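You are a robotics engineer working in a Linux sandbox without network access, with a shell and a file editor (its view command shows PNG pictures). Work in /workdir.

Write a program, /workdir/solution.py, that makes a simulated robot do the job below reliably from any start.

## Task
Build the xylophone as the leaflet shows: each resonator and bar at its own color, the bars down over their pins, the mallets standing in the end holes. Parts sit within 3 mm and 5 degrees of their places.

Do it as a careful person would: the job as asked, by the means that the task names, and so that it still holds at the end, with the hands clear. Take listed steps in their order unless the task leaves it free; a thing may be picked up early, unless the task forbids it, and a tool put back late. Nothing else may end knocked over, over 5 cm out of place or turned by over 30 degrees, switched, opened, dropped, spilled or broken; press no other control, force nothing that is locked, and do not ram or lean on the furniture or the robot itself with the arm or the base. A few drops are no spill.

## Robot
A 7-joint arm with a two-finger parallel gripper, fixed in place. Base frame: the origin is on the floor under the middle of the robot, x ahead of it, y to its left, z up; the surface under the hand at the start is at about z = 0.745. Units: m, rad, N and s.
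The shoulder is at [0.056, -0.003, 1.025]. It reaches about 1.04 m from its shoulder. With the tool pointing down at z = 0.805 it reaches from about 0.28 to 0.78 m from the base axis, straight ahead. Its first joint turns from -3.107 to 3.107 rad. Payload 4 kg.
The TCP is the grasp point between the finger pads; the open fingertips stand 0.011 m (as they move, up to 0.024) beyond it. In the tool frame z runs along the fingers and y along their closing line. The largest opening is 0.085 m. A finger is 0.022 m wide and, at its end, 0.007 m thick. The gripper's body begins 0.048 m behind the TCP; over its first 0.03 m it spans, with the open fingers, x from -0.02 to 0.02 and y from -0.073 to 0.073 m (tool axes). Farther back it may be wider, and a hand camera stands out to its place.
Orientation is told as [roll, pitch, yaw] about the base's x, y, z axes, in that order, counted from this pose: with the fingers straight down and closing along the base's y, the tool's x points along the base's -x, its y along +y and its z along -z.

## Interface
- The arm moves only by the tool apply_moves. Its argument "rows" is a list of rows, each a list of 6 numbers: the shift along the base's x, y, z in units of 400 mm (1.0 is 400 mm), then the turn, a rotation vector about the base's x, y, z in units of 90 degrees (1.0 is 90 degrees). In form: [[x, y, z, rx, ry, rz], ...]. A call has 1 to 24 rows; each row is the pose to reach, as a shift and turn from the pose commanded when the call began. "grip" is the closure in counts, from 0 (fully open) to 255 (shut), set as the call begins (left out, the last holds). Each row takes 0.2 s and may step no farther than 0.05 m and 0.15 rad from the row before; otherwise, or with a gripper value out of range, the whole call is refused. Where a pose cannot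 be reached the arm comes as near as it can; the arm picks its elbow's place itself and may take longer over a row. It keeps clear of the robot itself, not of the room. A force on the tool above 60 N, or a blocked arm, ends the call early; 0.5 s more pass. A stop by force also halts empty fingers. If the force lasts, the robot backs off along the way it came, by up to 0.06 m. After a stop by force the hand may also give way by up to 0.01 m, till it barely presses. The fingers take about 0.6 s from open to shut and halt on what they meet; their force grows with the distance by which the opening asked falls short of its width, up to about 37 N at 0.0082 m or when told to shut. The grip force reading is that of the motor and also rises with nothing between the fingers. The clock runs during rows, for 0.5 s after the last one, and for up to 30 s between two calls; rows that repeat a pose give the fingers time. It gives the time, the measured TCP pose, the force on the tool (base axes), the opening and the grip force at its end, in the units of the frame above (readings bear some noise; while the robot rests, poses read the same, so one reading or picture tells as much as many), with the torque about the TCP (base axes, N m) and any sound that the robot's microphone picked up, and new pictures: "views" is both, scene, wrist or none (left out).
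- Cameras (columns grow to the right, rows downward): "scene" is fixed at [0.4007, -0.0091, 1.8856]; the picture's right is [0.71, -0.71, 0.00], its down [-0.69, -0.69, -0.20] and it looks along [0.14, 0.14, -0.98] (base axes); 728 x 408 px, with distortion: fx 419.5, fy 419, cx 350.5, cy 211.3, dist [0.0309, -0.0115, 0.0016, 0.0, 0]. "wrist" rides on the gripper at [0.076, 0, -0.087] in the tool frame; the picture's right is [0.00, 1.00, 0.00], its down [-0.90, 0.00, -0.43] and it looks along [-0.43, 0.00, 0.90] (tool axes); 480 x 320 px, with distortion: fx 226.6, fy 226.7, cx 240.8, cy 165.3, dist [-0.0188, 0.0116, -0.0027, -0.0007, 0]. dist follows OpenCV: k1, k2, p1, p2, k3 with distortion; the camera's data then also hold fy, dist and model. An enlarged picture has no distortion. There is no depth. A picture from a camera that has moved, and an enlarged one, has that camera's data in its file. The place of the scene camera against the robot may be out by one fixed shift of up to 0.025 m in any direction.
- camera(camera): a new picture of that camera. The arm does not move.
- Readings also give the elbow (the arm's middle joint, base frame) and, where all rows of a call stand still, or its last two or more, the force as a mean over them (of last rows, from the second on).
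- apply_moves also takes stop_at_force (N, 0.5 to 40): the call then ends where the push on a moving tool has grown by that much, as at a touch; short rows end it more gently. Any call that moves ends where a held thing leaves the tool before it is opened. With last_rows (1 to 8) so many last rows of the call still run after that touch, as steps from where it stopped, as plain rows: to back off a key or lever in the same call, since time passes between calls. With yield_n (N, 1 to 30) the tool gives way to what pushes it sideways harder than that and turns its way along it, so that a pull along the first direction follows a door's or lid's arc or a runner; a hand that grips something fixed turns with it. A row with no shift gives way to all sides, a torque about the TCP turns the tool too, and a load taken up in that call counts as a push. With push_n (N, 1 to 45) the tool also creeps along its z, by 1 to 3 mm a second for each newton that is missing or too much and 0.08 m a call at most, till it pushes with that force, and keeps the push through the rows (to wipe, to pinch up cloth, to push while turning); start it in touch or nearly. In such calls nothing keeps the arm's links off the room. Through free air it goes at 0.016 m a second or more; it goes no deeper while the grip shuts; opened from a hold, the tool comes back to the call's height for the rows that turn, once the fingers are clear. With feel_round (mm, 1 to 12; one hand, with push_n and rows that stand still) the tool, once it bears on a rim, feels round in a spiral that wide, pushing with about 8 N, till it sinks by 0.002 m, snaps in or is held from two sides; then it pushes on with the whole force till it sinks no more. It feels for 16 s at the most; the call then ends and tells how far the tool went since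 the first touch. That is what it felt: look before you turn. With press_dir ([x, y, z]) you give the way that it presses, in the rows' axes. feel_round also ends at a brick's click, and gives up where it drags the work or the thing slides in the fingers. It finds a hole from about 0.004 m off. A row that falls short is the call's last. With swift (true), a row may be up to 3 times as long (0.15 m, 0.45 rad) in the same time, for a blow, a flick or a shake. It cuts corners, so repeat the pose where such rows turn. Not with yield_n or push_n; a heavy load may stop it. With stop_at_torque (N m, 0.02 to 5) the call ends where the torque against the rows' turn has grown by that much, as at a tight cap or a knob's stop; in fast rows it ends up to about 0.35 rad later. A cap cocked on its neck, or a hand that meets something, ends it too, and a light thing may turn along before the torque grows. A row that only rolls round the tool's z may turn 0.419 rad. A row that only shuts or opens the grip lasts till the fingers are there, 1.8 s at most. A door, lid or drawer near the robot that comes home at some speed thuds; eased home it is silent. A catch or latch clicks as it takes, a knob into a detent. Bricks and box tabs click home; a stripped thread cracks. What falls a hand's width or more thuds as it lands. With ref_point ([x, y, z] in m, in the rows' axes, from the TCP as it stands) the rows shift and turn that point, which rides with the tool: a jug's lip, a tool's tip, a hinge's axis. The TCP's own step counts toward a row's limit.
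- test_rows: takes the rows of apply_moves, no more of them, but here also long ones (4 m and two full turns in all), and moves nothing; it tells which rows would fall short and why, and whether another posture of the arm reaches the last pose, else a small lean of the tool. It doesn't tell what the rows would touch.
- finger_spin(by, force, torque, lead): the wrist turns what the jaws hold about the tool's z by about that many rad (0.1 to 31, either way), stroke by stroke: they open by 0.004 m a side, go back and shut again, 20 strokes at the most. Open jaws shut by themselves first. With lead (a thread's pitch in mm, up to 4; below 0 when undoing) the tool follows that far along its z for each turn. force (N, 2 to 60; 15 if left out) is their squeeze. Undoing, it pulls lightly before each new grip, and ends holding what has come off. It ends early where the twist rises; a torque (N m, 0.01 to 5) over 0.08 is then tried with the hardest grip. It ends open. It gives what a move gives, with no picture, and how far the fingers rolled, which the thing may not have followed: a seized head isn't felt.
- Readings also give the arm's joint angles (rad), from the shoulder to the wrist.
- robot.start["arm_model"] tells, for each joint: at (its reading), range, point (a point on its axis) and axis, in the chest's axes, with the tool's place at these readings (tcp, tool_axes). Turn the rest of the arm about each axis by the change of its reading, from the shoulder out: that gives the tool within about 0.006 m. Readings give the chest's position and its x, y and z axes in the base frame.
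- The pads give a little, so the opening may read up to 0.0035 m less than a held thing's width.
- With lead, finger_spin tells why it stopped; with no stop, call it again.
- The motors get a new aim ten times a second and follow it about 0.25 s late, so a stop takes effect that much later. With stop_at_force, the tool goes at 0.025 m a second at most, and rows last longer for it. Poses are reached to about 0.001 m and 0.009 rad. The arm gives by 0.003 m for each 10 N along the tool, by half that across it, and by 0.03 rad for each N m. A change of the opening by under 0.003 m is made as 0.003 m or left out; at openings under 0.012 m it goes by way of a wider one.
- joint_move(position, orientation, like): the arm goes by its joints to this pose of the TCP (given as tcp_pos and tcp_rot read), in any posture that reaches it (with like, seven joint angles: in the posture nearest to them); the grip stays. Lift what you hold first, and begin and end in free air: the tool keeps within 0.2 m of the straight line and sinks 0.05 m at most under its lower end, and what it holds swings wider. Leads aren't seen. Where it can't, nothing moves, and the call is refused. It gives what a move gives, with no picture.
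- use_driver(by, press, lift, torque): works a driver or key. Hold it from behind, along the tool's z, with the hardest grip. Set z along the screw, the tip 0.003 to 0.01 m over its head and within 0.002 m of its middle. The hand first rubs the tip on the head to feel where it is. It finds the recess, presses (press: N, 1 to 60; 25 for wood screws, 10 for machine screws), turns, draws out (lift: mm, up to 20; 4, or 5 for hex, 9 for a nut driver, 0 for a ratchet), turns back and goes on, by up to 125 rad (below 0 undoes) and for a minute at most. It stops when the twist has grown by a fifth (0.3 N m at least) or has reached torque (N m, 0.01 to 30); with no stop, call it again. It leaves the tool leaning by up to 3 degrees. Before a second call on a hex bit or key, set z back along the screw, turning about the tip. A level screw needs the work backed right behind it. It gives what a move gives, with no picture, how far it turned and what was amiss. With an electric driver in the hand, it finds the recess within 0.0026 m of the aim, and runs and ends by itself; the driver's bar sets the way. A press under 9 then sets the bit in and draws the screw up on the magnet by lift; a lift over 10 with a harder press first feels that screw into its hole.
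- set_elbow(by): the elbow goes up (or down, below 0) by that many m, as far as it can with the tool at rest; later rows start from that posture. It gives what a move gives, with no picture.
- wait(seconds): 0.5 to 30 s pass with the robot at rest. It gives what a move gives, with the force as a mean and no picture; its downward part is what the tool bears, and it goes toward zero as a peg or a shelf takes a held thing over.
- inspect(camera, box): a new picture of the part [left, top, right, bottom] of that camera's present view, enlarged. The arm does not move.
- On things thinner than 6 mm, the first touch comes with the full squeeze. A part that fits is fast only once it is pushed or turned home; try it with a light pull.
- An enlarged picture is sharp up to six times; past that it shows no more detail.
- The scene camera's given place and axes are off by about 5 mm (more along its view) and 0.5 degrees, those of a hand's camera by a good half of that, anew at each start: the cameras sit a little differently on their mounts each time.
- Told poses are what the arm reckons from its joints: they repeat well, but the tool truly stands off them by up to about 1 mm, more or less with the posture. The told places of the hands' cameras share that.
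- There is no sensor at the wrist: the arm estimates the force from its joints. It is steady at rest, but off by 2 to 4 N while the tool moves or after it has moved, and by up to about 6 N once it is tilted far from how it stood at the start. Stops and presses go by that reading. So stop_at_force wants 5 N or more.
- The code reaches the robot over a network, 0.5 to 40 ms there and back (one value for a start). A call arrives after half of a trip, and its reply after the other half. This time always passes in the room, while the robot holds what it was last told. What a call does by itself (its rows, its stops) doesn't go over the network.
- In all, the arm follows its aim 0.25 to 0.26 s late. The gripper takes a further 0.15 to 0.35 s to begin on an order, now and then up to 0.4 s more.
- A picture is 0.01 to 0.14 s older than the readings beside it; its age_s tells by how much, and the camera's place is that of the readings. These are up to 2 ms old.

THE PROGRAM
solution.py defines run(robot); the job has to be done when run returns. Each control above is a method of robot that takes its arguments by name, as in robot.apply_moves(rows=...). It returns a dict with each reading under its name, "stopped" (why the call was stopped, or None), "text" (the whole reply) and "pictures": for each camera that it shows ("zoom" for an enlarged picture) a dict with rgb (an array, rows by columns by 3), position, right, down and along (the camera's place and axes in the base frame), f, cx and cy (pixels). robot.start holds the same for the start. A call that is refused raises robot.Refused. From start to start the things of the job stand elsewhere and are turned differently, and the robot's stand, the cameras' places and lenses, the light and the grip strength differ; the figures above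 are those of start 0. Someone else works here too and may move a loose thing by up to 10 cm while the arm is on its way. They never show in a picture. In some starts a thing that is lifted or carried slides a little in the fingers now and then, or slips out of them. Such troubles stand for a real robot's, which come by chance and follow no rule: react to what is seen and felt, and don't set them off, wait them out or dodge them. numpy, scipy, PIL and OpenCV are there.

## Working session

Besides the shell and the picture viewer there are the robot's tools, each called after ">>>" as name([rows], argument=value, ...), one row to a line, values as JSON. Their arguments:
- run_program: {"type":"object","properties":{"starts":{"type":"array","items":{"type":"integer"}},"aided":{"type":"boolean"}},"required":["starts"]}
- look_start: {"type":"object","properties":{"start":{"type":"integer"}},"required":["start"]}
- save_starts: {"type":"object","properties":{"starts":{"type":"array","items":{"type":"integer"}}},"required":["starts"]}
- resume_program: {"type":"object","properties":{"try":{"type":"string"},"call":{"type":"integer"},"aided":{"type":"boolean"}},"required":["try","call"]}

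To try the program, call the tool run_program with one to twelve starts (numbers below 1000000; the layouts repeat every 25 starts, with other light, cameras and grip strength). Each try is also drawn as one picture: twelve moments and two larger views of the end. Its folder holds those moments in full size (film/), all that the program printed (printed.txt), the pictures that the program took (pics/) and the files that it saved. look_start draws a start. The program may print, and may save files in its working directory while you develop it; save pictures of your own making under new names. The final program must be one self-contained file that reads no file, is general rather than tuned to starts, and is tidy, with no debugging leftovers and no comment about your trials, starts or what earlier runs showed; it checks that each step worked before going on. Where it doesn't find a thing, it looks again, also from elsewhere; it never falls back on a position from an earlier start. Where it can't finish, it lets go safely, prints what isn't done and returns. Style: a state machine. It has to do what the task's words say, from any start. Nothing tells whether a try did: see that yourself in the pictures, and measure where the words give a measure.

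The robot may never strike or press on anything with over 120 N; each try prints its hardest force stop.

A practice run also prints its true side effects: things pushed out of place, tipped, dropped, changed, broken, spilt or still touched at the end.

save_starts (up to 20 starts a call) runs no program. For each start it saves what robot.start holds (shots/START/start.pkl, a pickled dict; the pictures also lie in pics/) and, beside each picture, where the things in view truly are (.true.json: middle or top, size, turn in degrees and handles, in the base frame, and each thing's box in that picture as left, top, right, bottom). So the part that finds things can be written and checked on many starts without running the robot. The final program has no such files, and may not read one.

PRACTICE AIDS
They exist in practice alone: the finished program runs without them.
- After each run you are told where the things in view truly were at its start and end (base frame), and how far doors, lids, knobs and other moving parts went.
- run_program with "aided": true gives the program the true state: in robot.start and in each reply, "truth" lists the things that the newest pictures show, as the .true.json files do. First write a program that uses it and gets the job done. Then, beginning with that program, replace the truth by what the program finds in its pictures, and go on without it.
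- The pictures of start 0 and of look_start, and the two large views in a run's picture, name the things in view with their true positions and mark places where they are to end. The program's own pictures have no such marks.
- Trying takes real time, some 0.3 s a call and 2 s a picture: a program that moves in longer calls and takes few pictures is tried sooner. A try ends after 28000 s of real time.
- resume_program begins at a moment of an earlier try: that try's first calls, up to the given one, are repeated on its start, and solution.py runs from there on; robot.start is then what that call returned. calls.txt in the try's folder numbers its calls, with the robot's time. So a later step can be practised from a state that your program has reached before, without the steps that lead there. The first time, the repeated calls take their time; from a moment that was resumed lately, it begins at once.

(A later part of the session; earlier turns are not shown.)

>>> run_program(starts=[324,412,530,653,716,808,925,1015,1131,1243,1352,1489])

```text
start 324: the program ran to its end; ended at 949 s after 407 calls; force stops 0; side effects: xylo rail on the floor; picture: runs/049_start324/film.png
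truly, at the start (base frame, m): xylophone frame middle [0.603, 0.047, 0.793], turned -94.0 degrees; red resonator middle [0.487, -0.259, 0.795], turned -91.0 degrees; red xylophone bar middle [0.478, 0.401, 0.761], turned 2.0 degrees; orange resonator middle [0.43, -0.202, 0.791], turned -91.0 degrees; orange xylophone bar middle [0.604, 0.397, 0.761], turned 2.0 degrees; yellow resonator middle [0.545, -0.26, 0.787], turned -91.0 degrees; yellow xylophone bar middle [0.352, 0.389, 0.761], turned 2.0 degrees; green resonator middle [0.372, -0.2, 0.785], turned -91.0 degrees; green xylophone bar middle [0.562, 0.404, 0.761], turned 2.0 degrees; teal resonator middle [0.429, -0.258, 0.781], turned -91.0 degrees; teal xylophone bar middle [0.436, 0.392, 0.761], turned 2.0 degrees; blue resonator middle [0.546, -0.204, 0.778], turned -91.0 degrees; blue xylophone bar middle [0.646, 0.407, 0.761], turned 2.0 degrees; purple resonator middle [0.384, -0.367, 0.776], turned -91.0 degrees; purple xylophone bar middle [0.52, 0.394, 0.761], turned 2.0 degrees; pink resonator middle [0.488, -0.203, 0.774], turned -91.0 degrees
truly, at the end (base frame, m): xylophone frame middle [0.603, 0.047, 0.793], turned -94.0 degrees; red resonator middle [0.614, 0.188, 0.801], turned -36.0 degrees; red xylophone bar middle [0.478, 0.401, 0.761], turned 2.0 degrees; orange resonator middle [0.61, 0.148, 0.805], turned -6.0 degrees; orange xylophone bar middle [0.604, 0.397, 0.761], turned 2.0 degrees; yellow resonator middle [0.608, 0.108, 0.809], turned 9.0 degrees; yellow xylophone bar middle [0.352, 0.389, 0.761], turned 2.0 degrees; green xylophone bar middle [0.562, 0.404, 0.761], turned 2.0 degrees; teal resonator middle [0.601, 0.027, 0.815], turned -6.0 degrees; teal xylophone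 bar middle [0.436, 0.392, 0.761], turned 2.0 degrees; blue resonator middle [0.599, -0.012, 0.818], turned -81.0 degrees; blue xylophone bar middle [0.646, 0.407, 0.761], turned 2.0 degrees; purple resonator middle [0.596, -0.053, 0.82], turned -110.0 degrees; purple xylophone bar middle [0.52, 0.394, 0.761], turned 2.0 degrees; pink resonator middle [0.592, -0.092, 0.821], turned -6.0 degrees; pink xylophone bar middle [0.394, 0.398, 0.761], turned 2.0 degrees
Not mounted: pin rail, red bar, orange bar, yellow bar, green bar, teal bar, blue bar, purple bar, pink bar, mallet, mallet

start 412: the program ran to its end; ended at 702 s after 423 calls; force stops 0; side effects: none; picture: runs/049_start412/film.png
truly, at the start (base frame, m): xylophone frame middle [0.367, -0.435, 0.793], turned -135.0 degrees; red resonator middle [0.087, -0.607, 0.795], turned -134.0 degrees; red xylophone bar middle [0.555, -0.124, 0.761], turned -44.0 degrees; orange resonator middle [0.124, -0.46, 0.759], turned 140.0 degrees; orange xylophone bar middle [0.64, -0.217, 0.761], turned -44.0 degrees; yellow resonator middle [0.129, -0.647, 0.787], turned -134.0 degrees; yellow xylophone bar middle [0.459, -0.043, 0.761], turned -44.0 degrees; green resonator middle [0.044, -0.486, 0.785], turned -134.0 degrees; green xylophone bar middle [0.616, -0.183, 0.761], turned -44.0 degrees; teal resonator middle [0.046, -0.566, 0.781], turned -134.0 degrees; teal xylophone bar middle [0.519, -0.101, 0.761], turned -44.0 degrees; blue resonator middle [0.168, -0.607, 0.778], turned -134.0 degrees; blue xylophone bar middle [0.676, -0.241, 0.761], turned -44.0 degrees; purple resonator middle [0.005, -0.526, 0.776], turned -134.0 degrees; purple xylophone bar middle [0.58, -0.159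, 0.761], turned -44.0 degrees; pink resonator middle [0.127, -0.567, 0.774], turned -134.0 degrees
truly, at the end (base frame, m): xylophone frame middle [0.367, -0.435, 0.793], turned -135.0 degrees; red resonator middle [0.466, -0.337, 0.801], turned -89.0 degrees; red xylophone bar middle [0.467, -0.337, 0.853], turned -135.0 degrees; orange resonator middle [0.438, -0.365, 0.805], turned 164.0 degrees; orange xylophone bar middle [0.438, -0.365, 0.853], turned -135.0 degrees; yellow resonator middle [0.41, -0.393, 0.809], turned -119.0 degrees; yellow xylophone bar middle [0.41, -0.394, 0.853], turned -135.0 degrees; green resonator middle [0.381, -0.422, 0.811], turned -134.0 degrees; green xylophone bar middle [0.381, -0.421, 0.853], turned -135.0 degrees; teal resonator middle [0.353, -0.45, 0.815], turned -149.0 degrees; teal xylophone bar middle [0.354, -0.449, 0.853], turned -135.0 degrees; blue resonator middle [0.326, -0.478, 0.818], turned -74.0 degrees; blue xylophone bar middle [0.325, -0.479, 0.853], turned -135.0 degrees; purple resonator middle [0.298, -0.506, 0.82], turned -134.0 degrees; purple xylophone bar middle [0.298, -0.507, 0.853], turned -135.0 degrees; pink resonator middle [0.269, -0.535, 0.821], turned -149.0 degrees
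The xylophone is built.

start 530: the program ran to its end; ended at 677 s after 401 calls; force stops 0; side effects: none; picture: runs/049_start530/film.png
truly, at the start (base frame, m): xylophone frame middle [0.564, -0.003, 0.793], turned -85.0 degrees; red resonator middle [0.486, -0.313, 0.795], turned -90.0 degrees; red xylophone bar middle [0.495, 0.332, 0.761], turned 1.0 degrees; orange resonator middle [0.428, -0.257, 0.791], turned -90.0 degrees; orange xylophone bar middle [0.621, 0.326, 0.761], turned 1.0 degrees; yellow resonator middle [0.544, -0.313, 0.787], turned -90.0 degrees; yellow xylophone bar middle [0.36, 0.337, 0.761], turned -175.0 degrees; green resonator middle [0.37, -0.257, 0.785], turned -90.0 degrees; green xylophone bar middle [0.579, 0.333, 0.761], turned 1.0 degrees; teal resonator middle [0.428, -0.313, 0.781], turned -90.0 degrees; teal xylophone bar middle [0.453, 0.323, 0.761], turned 1.0 degrees; blue resonator middle [0.544, -0.257, 0.778], turned -90.0 degrees; blue xylophone bar middle [0.663, 0.335, 0.761], turned 1.0 degrees; purple resonator middle [0.37, -0.313, 0.776], turned -90.0 degrees; purple xylophone bar middle [0.537, 0.325, 0.761], turned 1.0 degrees; pink resonator middle [0.486, -0.257, 0.774], turned -90.0 degrees
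truly, at the end (base frame, m): xylophone frame middle [0.564, -0.003, 0.793], turned -85.0 degrees; red resonator middle [0.552, 0.136, 0.801], turned -40.0 degrees; red xylophone bar middle [0.552, 0.136, 0.853], turned -85.0 degrees; orange resonator middle [0.556, 0.097, 0.805], turned 5.0 degrees; orange xylophone bar middle [0.556, 0.097, 0.853], turned -85.0 degrees; yellow resonator middle [0.559, 0.056, 0.809], turned 30.0 degrees; yellow xylophone bar middle [0.559, 0.057, 0.853], turned -85.0 degrees; green resonator middle [0.562, 0.017, 0.811], turned -100.0 degrees; green xylophone bar middle [0.563, 0.016, 0.853], turned -85.0 degrees; teal resonator middle [0.565, -0.023, 0.815], turned -99.0 degrees; teal xylophone bar middle [0.565, -0.023, 0.853], turned -85.0 degrees; blue resonator middle [0.569, -0.063, 0.818], turned 161.0 degrees; blue xylophone bar middle [0.57, -0.063, 0.853], turned -85.0 degrees; purple resonator middle [0.572, -0.103, 0.82], turned -100.0 degrees; purple xylophone bar middle [0.572, -0.103, 0.853], turned -85.0 degrees; pink resonator middle [0.576, -0.143, 0.821], turned 5.0 degrees
The xylophone is built.

start 653: the program ran to its end; ended at 679 s after 396 calls; force stops 0; side effects: none; picture: runs/049_start653/film.png
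truly, at the start (base frame, m): xylophone frame middle [0.575, 0.0, 0.793], turned -90.0 degrees; red resonator middle [0.486, -0.313, 0.795], turned -90.0 degrees; red xylophone bar middle [0.489, 0.331, 0.761], turned 1.0 degrees; orange resonator middle [0.465, -0.199, 0.781], turned -37.0 degrees; orange xylophone bar middle [0.615, 0.326, 0.761], turned 1.0 degrees; yellow resonator middle [0.586, -0.317, 0.787], turned -95.0 degrees; yellow xylophone bar middle [0.339, 0.247, 0.76], turned -14.0 degrees; green resonator middle [0.37, -0.257, 0.785], turned -90.0 degrees; green xylophone bar middle [0.573, 0.333, 0.761], turned 1.0 degrees; teal resonator middle [0.428, -0.313, 0.781], turned -90.0 degrees; teal xylophone bar middle [0.447, 0.323, 0.761], turned 1.0 degrees; blue resonator middle [0.544, -0.257, 0.778], turned -90.0 degrees; blue xylophone bar middle [0.677, 0.267, 0.761], turned 3.0 degrees; purple resonator middle [0.37, -0.313, 0.776], turned -90.0 degrees; purple xylophone bar middle [0.531, 0.324, 0.761], turned 1.0 degrees; pink resonator middle [0.486, -0.257, 0.774], turned -90.0 degrees
truly, at the end (base frame, m): xylophone frame middle [0.575, 0.0, 0.793], turned -90.0 degrees; red xylophone bar middle [0.575, 0.139, 0.853], turned -90.0 degrees; orange xylophone bar middle [0.575, 0.099, 0.853], turned -90.0 degrees; yellow resonator middle [0.576, 0.061, 0.809], turned 130.0 degrees; yellow xylophone bar middle [0.575, 0.059, 0.853], turned -90.0 degrees; green resonator middle [0.575, 0.019, 0.811], turned 16.0 degrees; green xylophone bar middle [0.575, 0.019, 0.853], turned -90.0 degrees; teal resonator middle [0.575, -0.02, 0.815], turned -105.0 degrees; teal xylophone bar middle [0.576, -0.021, 0.853], turned -90.0 degrees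; blue resonator middle [0.575, -0.06, 0.818], turned 165.0 degrees; blue xylophone bar middle [0.576, -0.061, 0.853], turned -90.0 degrees; purple resonator middle [0.576, -0.1, 0.82], turned -104.0 degrees; purple xylophone bar middle [0.575, -0.101, 0.853], turned -90.0 degrees; pink resonator middle [0.576, -0.141, 0.821], turned -150.0 degrees; pink xylophone bar middle [0.575, -0.141, 0.853], turned -90.0 degrees; pin rail middle [0.533, 0.0, 0.848], turned -90.0 degrees
The xylophone is built.

start 716: the program ran to its end; ended at 724 s after 420 calls; force stops 0; side effects: none; picture: runs/049_start716/film.png
truly, at the start (base frame, m): xylophone frame middle [0.592, -0.009, 0.793], turned -87.0 degrees; red resonator middle [0.486, -0.313, 0.795], turned -90.0 degrees; red xylophone bar middle [0.478, 0.333, 0.761], turned 2.0 degrees; orange resonator middle [0.39, -0.206, 0.781], turned 66.0 degrees; orange xylophone bar middle [0.604, 0.331, 0.761], turned 2.0 degrees; yellow resonator middle [0.544, -0.313, 0.787], turned -90.0 degrees; yellow xylophone bar middle [0.352, 0.32, 0.761], turned 2.0 degrees; green resonator middle [0.37, -0.257, 0.785], turned -90.0 degrees; green xylophone bar middle [0.562, 0.337, 0.761], turned 2.0 degrees; teal resonator middle [0.428, -0.313, 0.781], turned -90.0 degrees; teal xylophone bar middle [0.436, 0.323, 0.761], turned 2.0 degrees; blue resonator middle [0.544, -0.257, 0.778], turned -90.0 degrees; blue xylophone bar middle [0.646, 0.34, 0.761], turned 2.0 degrees; purple resonator middle [0.37, -0.313, 0.776], turned -90.0 degrees; purple xylophone bar middle [0.52, 0.327, 0.761], turned 2.0 degrees; pink resonator middle [0.486, -0.257, 0.774], turned -90.0 degrees
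truly, at the end (base frame, m): xylophone frame middle [0.592, -0.009, 0.793], turned -87.0 degrees; red xylophone bar middle [0.585, 0.131, 0.853], turned -87.0 degrees; orange xylophone bar middle [0.587, 0.09, 0.853], turned -87.0 degrees; yellow resonator middle [0.59, 0.052, 0.809], turned 18.0 degrees; yellow xylophone bar middle [0.589, 0.05, 0.853], turned -87.0 degrees; green resonator middle [0.592, 0.011, 0.811], turned -102.0 degrees; green xylophone bar middle [0.591, 0.012, 0.853], turned -87.0 degrees; teal resonator middle [0.594, -0.029, 0.815], turned -101.0 degrees; teal xylophone bar middle [0.594, -0.029, 0.853], turned -87.0 degrees; blue resonator middle [0.596, -0.069, 0.818], turned 168.0 degrees; blue xylophone bar middle [0.596, -0.069, 0.853], turned -87.0 degrees; purple resonator middle [0.598, -0.109, 0.82], turned -102.0 degrees; purple xylophone bar middle [0.598, -0.109, 0.853], turned -87.0 degrees; pink resonator middle [0.6, -0.149, 0.821], turned 3.0 degrees; pink xylophone bar middle [0.6, -0.149, 0.853], turned -86.0 degrees; pin rail middle [0.55, -0.011, 0.848], turned -87.0 degrees
The xylophone is built.

start 808: the program ran to its end; ended at 762 s after 441 calls; force stops 0; side effects: none; picture: runs/049_start808/film.png
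truly, at the start (base frame, m): xylophone frame middle [0.56, -0.05, 0.793], turned -82.0 degrees; red resonator middle [0.486, -0.363, 0.795], turned -90.0 degrees; red xylophone bar middle [0.487, 0.302, 0.761], turned 4.0 degrees; orange resonator middle [0.399, -0.252, 0.781], turned 139.0 degrees; orange xylophone bar middle [0.614, 0.302, 0.761], turned 4.0 degrees; yellow resonator middle [0.544, -0.363, 0.787], turned -90.0 degrees; yellow xylophone bar middle [0.362, 0.285, 0.761], turned 4.0 degrees; green resonator middle [0.37, -0.307, 0.785], turned -90.0 degrees; green xylophone bar middle [0.571, 0.308, 0.761], turned 4.0 degrees; teal resonator middle [0.428, -0.363, 0.781], turned -90.0 degrees; teal xylophone bar middle [0.446, 0.291, 0.761], turned 4.0 degrees; blue resonator middle [0.544, -0.307, 0.778], turned -90.0 degrees; blue xylophone bar middle [0.687, 0.255, 0.759], turned -5.0 degrees; purple resonator middle [0.37, -0.363, 0.776], turned -90.0 degrees; purple xylophone bar middle [0.53, 0.297, 0.761], turned 4.0 degrees; pink resonator middle [0.486, -0.307, 0.774], turned -90.0 degrees
truly, at the end (base frame, m): xylophone frame middle [0.56, -0.05, 0.793], turned -82.0 degrees; red resonator middle [0.541, 0.089, 0.801], turned -38.0 degrees; red xylophone bar middle [0.542, 0.089, 0.853], turned -82.0 degrees; orange resonator middle [0.546, 0.05, 0.805], turned 117.0 degrees; orange xylophone bar middle [0.547, 0.049, 0.853], turned -82.0 degrees; yellow resonator middle [0.552, 0.009, 0.809], turned -97.0 degrees; yellow xylophone bar middle [0.552, 0.01, 0.853], turned -82.0 degrees; green resonator middle [0.557, -0.03, 0.811], turned -97.0 degrees; green xylophone bar middle [0.558, -0.029, 0.853], turned -82.0 degrees;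 teal resonator middle [0.563, -0.07, 0.815], turned -97.0 degrees; teal xylophone bar middle [0.562, -0.07, 0.853], turned -82.0 degrees; blue resonator middle [0.568, -0.109, 0.818], turned 8.0 degrees; blue xylophone bar middle [0.569, -0.109, 0.853], turned -82.0 degrees; purple resonator middle [0.573, -0.149, 0.82], turned -97.0 degrees; purple xylophone bar middle [0.574, -0.149, 0.853], turned -82.0 degrees; pink resonator middle [0.579, -0.188, 0.821], turned -112.0 degrees
The xylophone is built.

start 925: the program ran to its end; ended at 918 s after 501 calls; force stops 0; side effects: none; picture: runs/049_start925/film.png
truly, at the start (base frame, m): xylophone frame middle [0.61, 0.06, 0.793], turned -83.0 degrees; red resonator middle [0.536, -0.263, 0.795], turned -90.0 degrees; red xylophone bar middle [0.537, 0.398, 0.761], turned -1.0 degrees; orange resonator middle [0.478, -0.207, 0.791], turned -90.0 degrees; orange xylophone bar middle [0.663, 0.389, 0.761], turned -1.0 degrees; yellow resonator middle [0.594, -0.263, 0.787], turned -90.0 degrees; yellow xylophone bar middle [0.411, 0.392, 0.761], turned -1.0 degrees; green resonator middle [0.42, -0.207, 0.785], turned -90.0 degrees; green xylophone bar middle [0.621, 0.397, 0.761], turned -1.0 degrees; teal resonator middle [0.478, -0.263, 0.781], turned -90.0 degrees; teal xylophone bar middle [0.495, 0.391, 0.761], turned -1.0 degrees; blue resonator middle [0.594, -0.207, 0.778], turned -90.0 degrees; blue xylophone bar middle [0.733, 0.448, 0.759], turned -172.0 degrees; purple resonator middle [0.42, -0.263, 0.776], turned -90.0 degrees; purple xylophone bar middle [0.579, 0.39, 0.761], turned -1.0 degrees; pink resonator middle [0.536, -0.207, 0.774], turned -90.0 degrees
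truly, at the end (base frame, m): xylophone frame middle [0.61, 0.06, 0.793], turned -83.0 degrees; red xylophone bar middle [0.594, 0.199, 0.853], turned -83.0 degrees; orange resonator middle [0.598, 0.159, 0.805], turned 6.0 degrees; orange xylophone bar middle [0.598, 0.159, 0.853], turned -83.0 degrees; yellow resonator middle [0.602, 0.119, 0.809], turned 22.0 degrees; yellow xylophone bar middle [0.603, 0.119, 0.853], turned -84.0 degrees; green resonator middle [0.608, 0.08, 0.811], turned 7.0 degrees; green xylophone bar middle [0.608, 0.08, 0.853], turned -83.0 degrees; teal resonator middle [0.612, 0.039, 0.815], turned -113.0 degrees; teal xylophone bar middle [0.612, 0.039, 0.853], turned -83.0 degrees; blue resonator middle [0.617, 0.0, 0.818], turned 171.0 degrees; blue xylophone bar middle [0.617, 0.0, 0.853], turned -83.0 degrees; purple resonator middle [0.621, -0.04, 0.82], turned -113.0 degrees; purple xylophone bar middle [0.623, -0.04, 0.853], turned -83.0 degrees; pink resonator middle [0.627, -0.079, 0.821], turned -113.0 degrees; pink xylophone bar middle [0.627, -0.08, 0.853], turned -83.0 degrees
The xylophone is built.

start 1015: the program ran to its end; ended at 742 s after 427 calls; force stops 0; side effects: none; picture: runs/049_start1015/film.png
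truly, at the start (base frame, m): xylophone frame middle [0.379, -0.434, 0.793], turned -135.0 degrees; red resonator middle [0.087, -0.6, 0.795], turned -135.0 degrees; red xylophone bar middle [0.553, -0.135, 0.761], turned -43.0 degrees; orange resonator middle [0.151, -0.503, 0.781], turned -50.0 degrees; orange xylophone bar middle [0.639, -0.228, 0.761], turned -43.0 degrees; yellow resonator middle [0.128, -0.641, 0.787], turned -135.0 degrees; yellow xylophone bar middle [0.456, -0.054, 0.761], turned -43.0 degrees; green resonator middle [0.045, -0.479, 0.785], turned -135.0 degrees; green xylophone bar middle [0.614, -0.193, 0.761], turned -43.0 degrees; teal resonator middle [0.046, -0.559, 0.781], turned -135.0 degrees; teal xylophone bar middle [0.517, -0.112, 0.761], turned -43.0 degrees; blue resonator middle [0.168, -0.602, 0.778], turned -135.0 degrees; blue xylophone bar middle [0.675, -0.251, 0.761], turned -43.0 degrees; purple resonator middle [0.005, -0.518, 0.776], turned -135.0 degrees; purple xylophone bar middle [0.578, -0.17, 0.761], turned -43.0 degrees; pink resonator middle [0.127, -0.561, 0.774], turned -135.0 degrees
truly, at the end (base frame, m): xylophone frame middle [0.379, -0.434, 0.793], turned -135.0 degrees; red xylophone bar middle [0.479, -0.335, 0.853], turned -135.0 degrees; orange xylophone bar middle [0.45, -0.363, 0.853], turned -135.0 degrees; yellow resonator middle [0.422, -0.391, 0.809], turned -121.0 degrees; yellow xylophone bar middle [0.421, -0.391, 0.853], turned -135.0 degrees; green resonator middle [0.394, -0.42, 0.811], turned -135.0 degrees; green xylophone bar middle [0.394, -0.42, 0.853], turned -135.0 degrees; teal resonator middle [0.365, -0.448, 0.815], turned -150.0 degrees; teal xylophone bar middle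 [0.365, -0.448, 0.853], turned -136.0 degrees; blue resonator middle [0.337, -0.477, 0.818], turned -74.0 degrees; blue xylophone bar middle [0.337, -0.477, 0.853], turned -135.0 degrees; purple resonator middle [0.308, -0.505, 0.82], turned -135.0 degrees; purple xylophone bar middle [0.308, -0.505, 0.853], turned -135.0 degrees; pink resonator middle [0.28, -0.533, 0.821], turned -149.0 degrees; pink xylophone bar middle [0.281, -0.533, 0.853], turned -135.0 degrees; pin rail middle [0.35, -0.404, 0.848], turned -135.0 degrees
The xylophone is built.

start 1131: the program ran to its end; ended at 1130 s after 610 calls; force stops 0; side effects: none; picture: runs/049_start1131/film.png
truly, at the start (base frame, m): xylophone frame middle [0.606, 0.041, 0.793], turned -93.0 degrees; red resonator middle [0.488, -0.283, 0.795], turned -91.0 degrees; red xylophone bar middle [0.49, 0.382, 0.761], turned -4.0 degrees; orange resonator middle [0.458, -0.15, 0.781], turned -67.0 degrees; orange xylophone bar middle [0.615, 0.365, 0.761], turned -4.0 degrees; yellow resonator middle [0.546, -0.284, 0.787], turned -91.0 degrees; yellow xylophone bar middle [0.364, 0.384, 0.761], turned -4.0 degrees; green resonator middle [0.369, -0.151, 0.759], turned -165.0 degrees; green xylophone bar middle [0.574, 0.376, 0.761], turned -4.0 degrees; teal resonator middle [0.43, -0.282, 0.781], turned -91.0 degrees; teal xylophone bar middle [0.448, 0.377, 0.761], turned -4.0 degrees; blue resonator middle [0.547, -0.228, 0.778], turned -91.0 degrees; blue xylophone bar middle [0.658, 0.37, 0.761], turned -4.0 degrees; purple resonator middle [0.372, -0.281, 0.776], turned -91.0 degrees; purple xylophone bar middle [0.531, 0.371, 0.761], turned -4.0 degrees; pink resonator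 middle [0.489, -0.227, 0.774], turned -91.0 degrees
truly, at the end (base frame, m): xylophone frame middle [0.606, 0.041, 0.793], turned -93.0 degrees; red xylophone bar middle [0.614, 0.181, 0.853], turned -94.0 degrees; orange xylophone bar middle [0.612, 0.14, 0.853], turned -93.0 degrees; yellow resonator middle [0.61, 0.1, 0.809], turned 11.0 degrees; yellow xylophone bar middle [0.61, 0.101, 0.853], turned -93.0 degrees; green resonator middle [0.608, 0.062, 0.811], turned -27.0 degrees; green xylophone bar middle [0.608, 0.06, 0.853], turned -93.0 degrees; teal resonator middle [0.605, 0.022, 0.815], turned -5.0 degrees; teal xylophone bar middle [0.605, 0.021, 0.853], turned -94.0 degrees; blue resonator middle [0.604, -0.019, 0.818], turned -80.0 degrees; blue xylophone bar middle [0.603, -0.02, 0.853], turned -93.0 degrees; purple resonator middle [0.601, -0.059, 0.82], turned -109.0 degrees; purple xylophone bar middle [0.601, -0.059, 0.853], turned -94.0 degrees; pink resonator middle [0.598, -0.1, 0.821], turned -127.0 degrees; pink xylophone bar middle [0.599, -0.099, 0.853], turned -93.0 degrees; pin rail middle [0.648, 0.038, 0.848], turned -93.0 degrees
The xylophone is built.

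start 1243: the program ran to its end; ended at 687 s after 398 calls; force stops 0; side effects: none; picture: runs/049_start1243/film.png
truly, at the start (base frame, m): xylophone frame middle [0.556, -0.107, 0.793], turned -84.0 degrees; red resonator middle [0.486, -0.413, 0.795], turned -90.0 degrees; red xylophone bar middle [0.484, 0.239, 0.761], turned 0.0 degrees; orange resonator middle [0.428, -0.357, 0.791], turned -90.0 degrees; orange xylophone bar middle [0.61, 0.231, 0.761], turned 0.0 degrees; yellow resonator middle [0.544, -0.413, 0.787], turned -90.0 degrees; yellow xylophone bar middle [0.355, 0.149, 0.761], turned -1.0 degrees; green resonator middle [0.331, -0.284, 0.759], turned -9.0 degrees; green xylophone bar middle [0.568, 0.239, 0.761], turned 0.0 degrees; teal resonator middle [0.428, -0.413, 0.781], turned -90.0 degrees; teal xylophone bar middle [0.442, 0.231, 0.761], turned 0.0 degrees; blue resonator middle [0.544, -0.357, 0.778], turned -90.0 degrees; blue xylophone bar middle [0.652, 0.239, 0.761], turned 0.0 degrees; purple resonator middle [0.37, -0.413, 0.776], turned -90.0 degrees; purple xylophone bar middle [0.526, 0.231, 0.761], turned 0.0 degrees; pink resonator middle [0.486, -0.357, 0.774], turned -90.0 degrees
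truly, at the end (base frame, m): xylophone frame middle [0.556, -0.106, 0.793], turned -84.0 degrees; red resonator middle [0.543, 0.033, 0.801], turned -39.0 degrees; red xylophone bar middle [0.543, 0.032, 0.853], turned -84.0 degrees; orange resonator middle [0.546, -0.007, 0.805], turned -99.0 degrees; orange xylophone bar middle [0.547, -0.007, 0.853], turned -85.0 degrees; yellow resonator middle [0.551, -0.046, 0.809], turned -99.0 degrees; yellow xylophone bar middle [0.55, -0.047, 0.853], turned -85.0 degrees; green resonator middle [0.554, -0.086, 0.811], turned -121.0 degrees; green xylophone bar middle [0.554, -0.087, 0.853], turned -85.0 degrees; teal resonator middle [0.559, -0.127, 0.815], turned -99.0 degrees; teal xylophone bar middle [0.558, -0.126, 0.853], turned -85.0 degrees; blue resonator middle [0.563, -0.167, 0.818], turned -40.0 degrees; blue xylophone bar middle [0.563, -0.166, 0.853], turned -84.0 degrees; purple resonator middle [0.566, -0.206, 0.82], turned -84.0 degrees; purple xylophone bar middle [0.567, -0.206, 0.853], turned -85.0 degrees; pink resonator middle [0.57, -0.246, 0.821], turned -130.0 degrees
The xylophone is built.

start 1352: the program ran to its end; ended at 818 s after 479 calls; force stops 0; side effects: none; picture: runs/049_start1352/film.png
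truly, at the start (base frame, m): xylophone frame middle [0.601, 0.0, 0.793], turned -86.0 degrees; red resonator middle [0.536, -0.313, 0.795], turned -90.0 degrees; red xylophone bar middle [0.539, 0.347, 0.761], turned -3.0 degrees; orange resonator middle [0.478, -0.257, 0.791], turned -90.0 degrees; orange xylophone bar middle [0.664, 0.332, 0.761], turned -3.0 degrees; yellow resonator middle [0.594, -0.313, 0.787], turned -90.0 degrees; yellow xylophone bar middle [0.412, 0.345, 0.761], turned -3.0 degrees; green resonator middle [0.42, -0.257, 0.785], turned -90.0 degrees; green xylophone bar middle [0.622, 0.342, 0.761], turned -3.0 degrees; teal resonator middle [0.478, -0.313, 0.781], turned -90.0 degrees; teal xylophone bar middle [0.496, 0.341, 0.761], turned -3.0 degrees; blue resonator middle [0.594, -0.257, 0.778], turned -90.0 degrees; blue xylophone bar middle [0.737, 0.248, 0.757], turned 171.0 degrees; purple resonator middle [0.42, -0.313, 0.776], turned -90.0 degrees; purple xylophone bar middle [0.58, 0.337, 0.761], turned -3.0 degrees; pink resonator middle [0.536, -0.257, 0.774], turned -90.0 degrees
truly, at the end (base frame, m): xylophone frame middle [0.601, 0.0, 0.793], turned -86.0 degrees; red xylophone bar middle [0.592, 0.14, 0.853], turned -86.0 degrees; orange xylophone bar middle [0.594, 0.099, 0.853], turned -86.0 degrees; yellow resonator middle [0.597, 0.06, 0.809], turned 19.0 degrees; yellow xylophone bar middle [0.597, 0.06, 0.853], turned -86.0 degrees; green resonator middle [0.6, 0.019, 0.811], turned -116.0 degrees; green xylophone bar middle [0.6, 0.019, 0.853], turned -87.0 degrees; teal resonator middle [0.603, -0.021, 0.815], turned -116.0 degrees; teal xylophone bar middle [0.604, -0.02, 0.853], turned -86.0 degrees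; blue resonator middle [0.605, -0.061, 0.818], turned 169.0 degrees; blue xylophone bar middle [0.606, -0.06, 0.853], turned -86.0 degrees; purple resonator middle [0.608, -0.101, 0.82], turned -101.0 degrees; purple xylophone bar middle [0.608, -0.1, 0.853], turned -86.0 degrees; pink resonator middle [0.611, -0.14, 0.821], turned -116.0 degrees; pink xylophone bar middle [0.612, -0.14, 0.853], turned -86.0 degrees; pin rail middle [0.559, -0.003, 0.848], turned -86.0 degrees
The xylophone is built.

start 1489: the program ran to its end; ended at 731 s after 417 calls; force stops 0; side effects: none; picture: runs/049_start1489/film.png
truly, at the start (base frame, m): xylophone frame middle [0.575, -0.1, 0.793], turned -90.0 degrees; red resonator middle [0.486, -0.413, 0.795], turned -90.0 degrees; red xylophone bar middle [0.484, 0.239, 0.761], turned 0.0 degrees; orange resonator middle [0.428, -0.357, 0.791], turned -90.0 degrees; orange xylophone bar middle [0.61, 0.231, 0.761], turned 0.0 degrees; yellow resonator middle [0.544, -0.413, 0.787], turned -90.0 degrees; yellow xylophone bar middle [0.358, 0.231, 0.761], turned 0.0 degrees; green resonator middle [0.37, -0.357, 0.785], turned -90.0 degrees; green xylophone bar middle [0.568, 0.239, 0.761], turned 0.0 degrees; teal resonator middle [0.428, -0.413, 0.781], turned -90.0 degrees; teal xylophone bar middle [0.442, 0.231, 0.761], turned 0.0 degrees; blue resonator middle [0.544, -0.357, 0.778], turned -90.0 degrees; blue xylophone bar middle [0.665, 0.18, 0.761], turned 175.0 degrees; purple resonator middle [0.37, -0.413, 0.776], turned -90.0 degrees; purple xylophone bar middle [0.526, 0.231, 0.761], turned 0.0 degrees; pink resonator middle [0.47, -0.305, 0.764], turned 6.0 degrees
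truly, at the end (base frame, m): xylophone frame middle [0.575, -0.1, 0.793], turned -90.0 degrees; red resonator middle [0.575, 0.04, 0.801], turned -45.0 degrees; red xylophone bar middle [0.576, 0.039, 0.853], turned -90.0 degrees; orange xylophone bar middle [0.575, 0.0, 0.853], turned -90.0 degrees; yellow resonator middle [0.575, -0.039, 0.809], turned -105.0 degrees; yellow xylophone bar middle [0.575, -0.04, 0.853], turned -90.0 degrees; green resonator middle [0.576, -0.08, 0.811], turned -97.0 degrees; green xylophone bar middle [0.576, -0.08, 0.853], turned -90.0 degrees; teal resonator middle [0.575, -0.12, 0.815], turned -105.0 degrees; teal xylophone bar middle [0.575, -0.12, 0.853], turned -89.0 degrees; blue resonator middle [0.575, -0.16, 0.818], turned 0.0 degrees; blue xylophone bar middle [0.575, -0.161, 0.853], turned -90.0 degrees; purple resonator middle [0.575, -0.2, 0.82], turned -90.0 degrees; purple xylophone bar middle [0.575, -0.201, 0.853], turned -90.0 degrees; pink resonator middle [0.575, -0.241, 0.821], turned -84.0 degrees; pink xylophone bar middle [0.576, -0.24, 0.853], turned -90.0 degrees
The xylophone is built.
```

```bash
cd /workdir; ls runs | tail -20; ls runs/049_start324 runs/049_start324/film; cat runs/049_start324/printed.txt; wc -l runs/049_start324/calls.txt; ls runs/049_start324/pics | wc -l
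```

```text
048_start213
048_start214
048_start217
048_start218
048_start219
048_start221
048_start222
048_start223
049_start1015
049_start1131
049_start1243
049_start1352
049_start1489
049_start324
049_start412
049_start530
049_start653
049_start716
049_start808
049_start925
runs/049_start324:
calls.txt
film
film.png
pics
printed.txt
solution.py

runs/049_start324/film:
00_0s.png
01_32s.png
02_96s.png
03_123s.png
04_157s.png
05_205s.png
06_285s.png
07_356s.png
08_444s.png
09_555s.png
10_855s.png
11_949s.png
Not mounted: pin rail, red bar, orange bar, yellow bar, green bar, teal bar, blue bar, purple bar, pink bar, mallet, mallet
407 runs/049_start324/calls.txt
308
```

View /workdir/runs/049_start324/film.png

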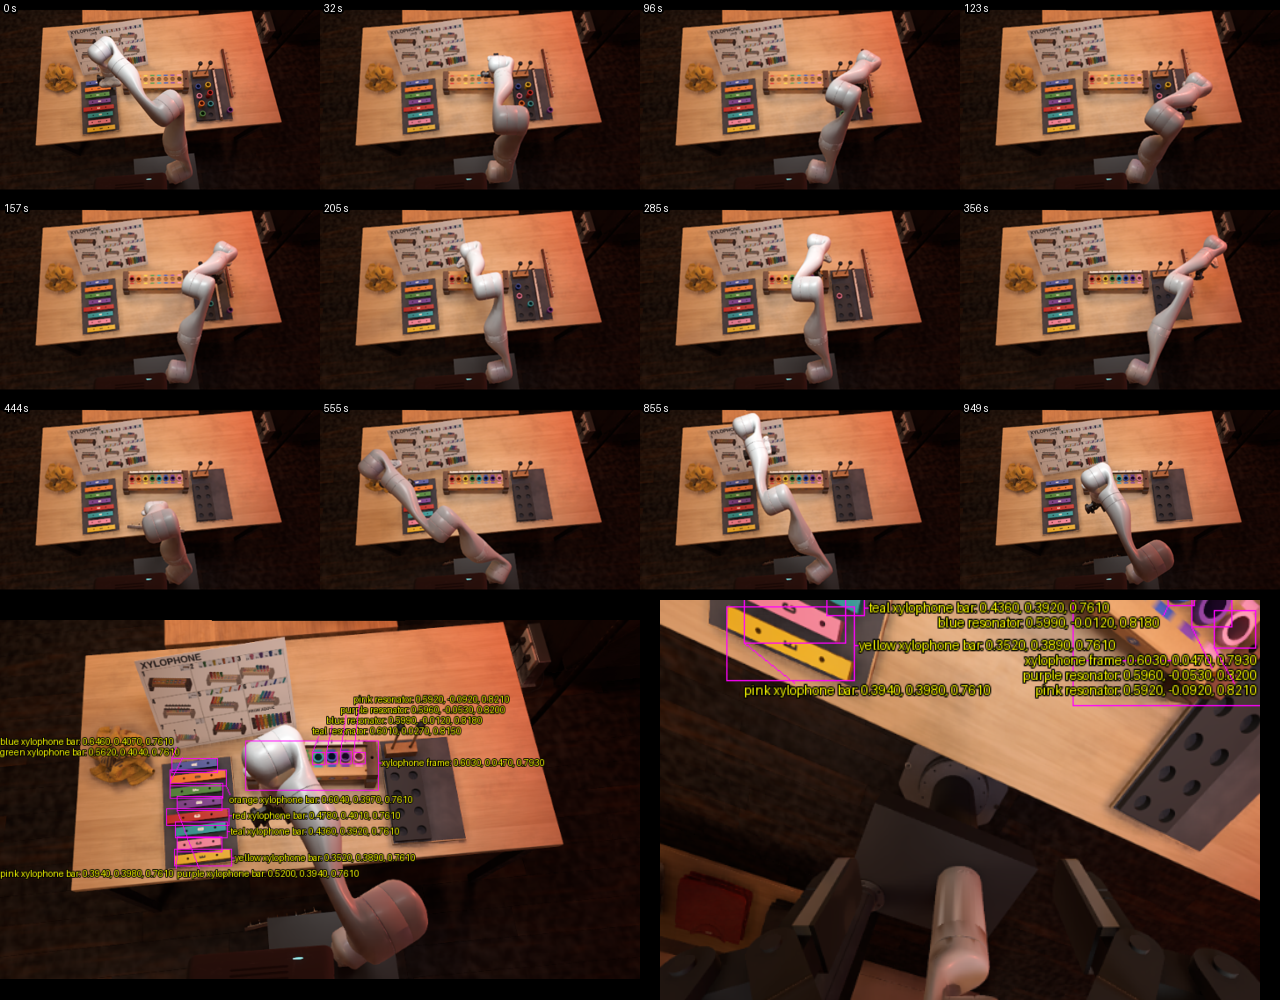

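```bash
cd /workdir/runs/049_start324; sed -n 150,235p calls.txt | cut -c1-230; ls pics | sed -n 1,400p | grep png | tr '\n' ' '
```

```text
150 284.2 s inspect
151 285.4 s set_elbow
152 287.7 s apply_moves
153 287.7 s inspect
154 289.7 s apply_moves
155 289.7 s inspect
156 292.5 s apply_moves
157 294.2 s apply_moves
158 295.9 s apply_moves
159 300.1 s apply_moves
160 300.1 s inspect
161 301.6 s apply_moves
162 301.6 s inspect
163 303.0 s apply_moves
164 306.3 s apply_moves
165 308.0 s apply_moves
166 309.9 s apply_moves
167 310.0 s inspect
168 312.7 s apply_moves
169 312.7 s inspect
170 314.7 s apply_moves
171 314.7 s inspect
172 316.7 s apply_moves
173 316.7 s inspect
174 319.5 s apply_moves
175 319.6 s inspect
176 322.5 s apply_moves
177 324.2 s apply_moves
178 326.0 s apply_moves
179 331.4 s apply_moves
180 332.3 s apply_moves
181 332.3 s inspect
182 333.9 s apply_moves
183 333.9 s inspect
184 336.7 s apply_moves
185 338.0 s apply_moves
186 339.9 s apply_moves
187 339.9 s inspect
188 348.3 s apply_moves
189 349.8 s apply_moves
190 349.8 s inspect
191 356.3 s apply_moves
192 356.3 s inspect
193 359.3 s apply_moves
194 361.0 s apply_moves
195 362.8 s apply_moves
196 368.4 s apply_moves
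197 369.5 s apply_moves
198 369.6 s inspect
199 373.1 s apply_moves
200 376.0 s apply_moves
201 377.7 s apply_moves
202 379.4 s apply_moves
203 382.4 s apply_moves
204 382.4 s inspect
205 385.7 s apply_moves
206 385.7 s inspect
207 391.4 s apply_moves
208 391.4 s inspect
209 398.0 s apply_moves
210 401.9 s apply_moves
211 404.0 s apply_moves
212 406.8 s apply_moves
213 409.5 s apply_moves
214 409.5 s inspect
215 411.8 s apply_moves
216 411.8 s inspect
217 414.2 s apply_moves
218 414.2 s inspect
219 420.4 s apply_moves
220 420.5 s inspect
221 422.0 s set_elbow
222 424.5 s apply_moves
223 424.6 s inspect
224 430.4 s apply_moves
225 430.4 s inspect
226 434.6 s apply_moves
227 438.8 s apply_moves
228 440.9 s apply_moves
229 443.6 s apply_moves
230 446.3 s apply_moves
231 446.3 s inspect
232 447.1 s set_elbow
233 449.5 s apply_moves
234 449.5 s inspect
235 450.3 s set_elbow
000_scene.png 000_wrist.png 001_zoom.png 006_zoom.png 009_zoom.png 011_zoom.png 014_zoom.png 016_zoom.png 019_zoom.png 023_zoom.png 025_zoom.png 028_zoom.png 030_zoom.png 032_zoom.png 035_zoom.png 037_zoom.png 040_zoom.png 043_zoom.png 047_zoom.png 050_zoom.png 056_zoom.png 059_zoom.png 066_zoom.png 069_zoom.png 071_zoom.png 077_zoom.png 080_zoom.png 087_zoom.png 089_zoom.png 092_zoom.png 098_zoom.png 100_zoom.png 105_zoom.png 107_zoom.png 109_zoom.png 115_zoom.png 117_zoom.png 122_zoom.png 124_zoom.png 126_zoom.png 128_zoom.png 131_zoom.png 136_zoom.png 139_zoom.png 143_zoom.png 145_zoom.png 147_zoom.png 153_zoom.png 155_zoom.png 160_zoom.png 162_zoom.png 164_zoom.png 170_zoom.png 172_zoom.png 177_zoom.png 181_zoom.png 183_zoom.png 188_zoom.png 191_zoom.png 196_zoom.png 198_zoom.png 200_zoom.png 202_zoom.png 205_zoom.png 211_zoom.png 213_zoom.png 218_zoom.png 221_zoom.png 224_zoom.png 230_zoom.png 237_zoom.png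 239_zoom.png 241_zoom.png 248_zoom.png 250_zoom.png 252_zoom.png 255_zoom.png 258_zoom.png 260_zoom.png 267_zoom.png 270_zoom.png 273_zoom.png 275_zoom.png 278_zoom.png 280_zoom.png 287_zoom.png 289_zoom.png 291_zoom.png 293_zoom.png 297_zoom.png 299_zoom.png 306_zoom.png 309_zoom.png 312_zoom.png 315_zoom.png 318_zoom.png 320_zoom.png 322_zoom.png 324_zoom.png 326_zoom.png 329_zoom.png 332_zoom.png 335_zoom.png 338_zoom.png 340_zoom.png 343_zoom.png 345_zoom.png 347_zoom.png 349_zoom.png 351_zoom.png 354_zoom.png 356_zoom.png 359_zoom.png 361_zoom.png 363_zoom.png 365_zoom.png 367_zoom.png 370_zoom.png 372_zoom.png 375_zoom.png 377_zoom.png 379_zoom.png 381_zoom.png 383_zoom.png 386_zoom.png 388_zoom.png 390_zoom.png 392_zoom.png 395_zoom.png 397_zoom.png 399_zoom.png 401_zoom.png 403_zoom.png 406_zoom.png 408_zoom.png 411_zoom.png 413_zoom.png 415_zoom.png 417_zoom.png 419_zoom.png 422_zoom.png 424_zoom.png 427_zoom.png 429_zoom.png 431_zoom.png 433_zoom.png 435_zoom.png 438_zoom.png 440_zoom.png 443_zoom.png 445_zoom.png 447_zoom.png 449_zoom.png 451_zoom.png 
```

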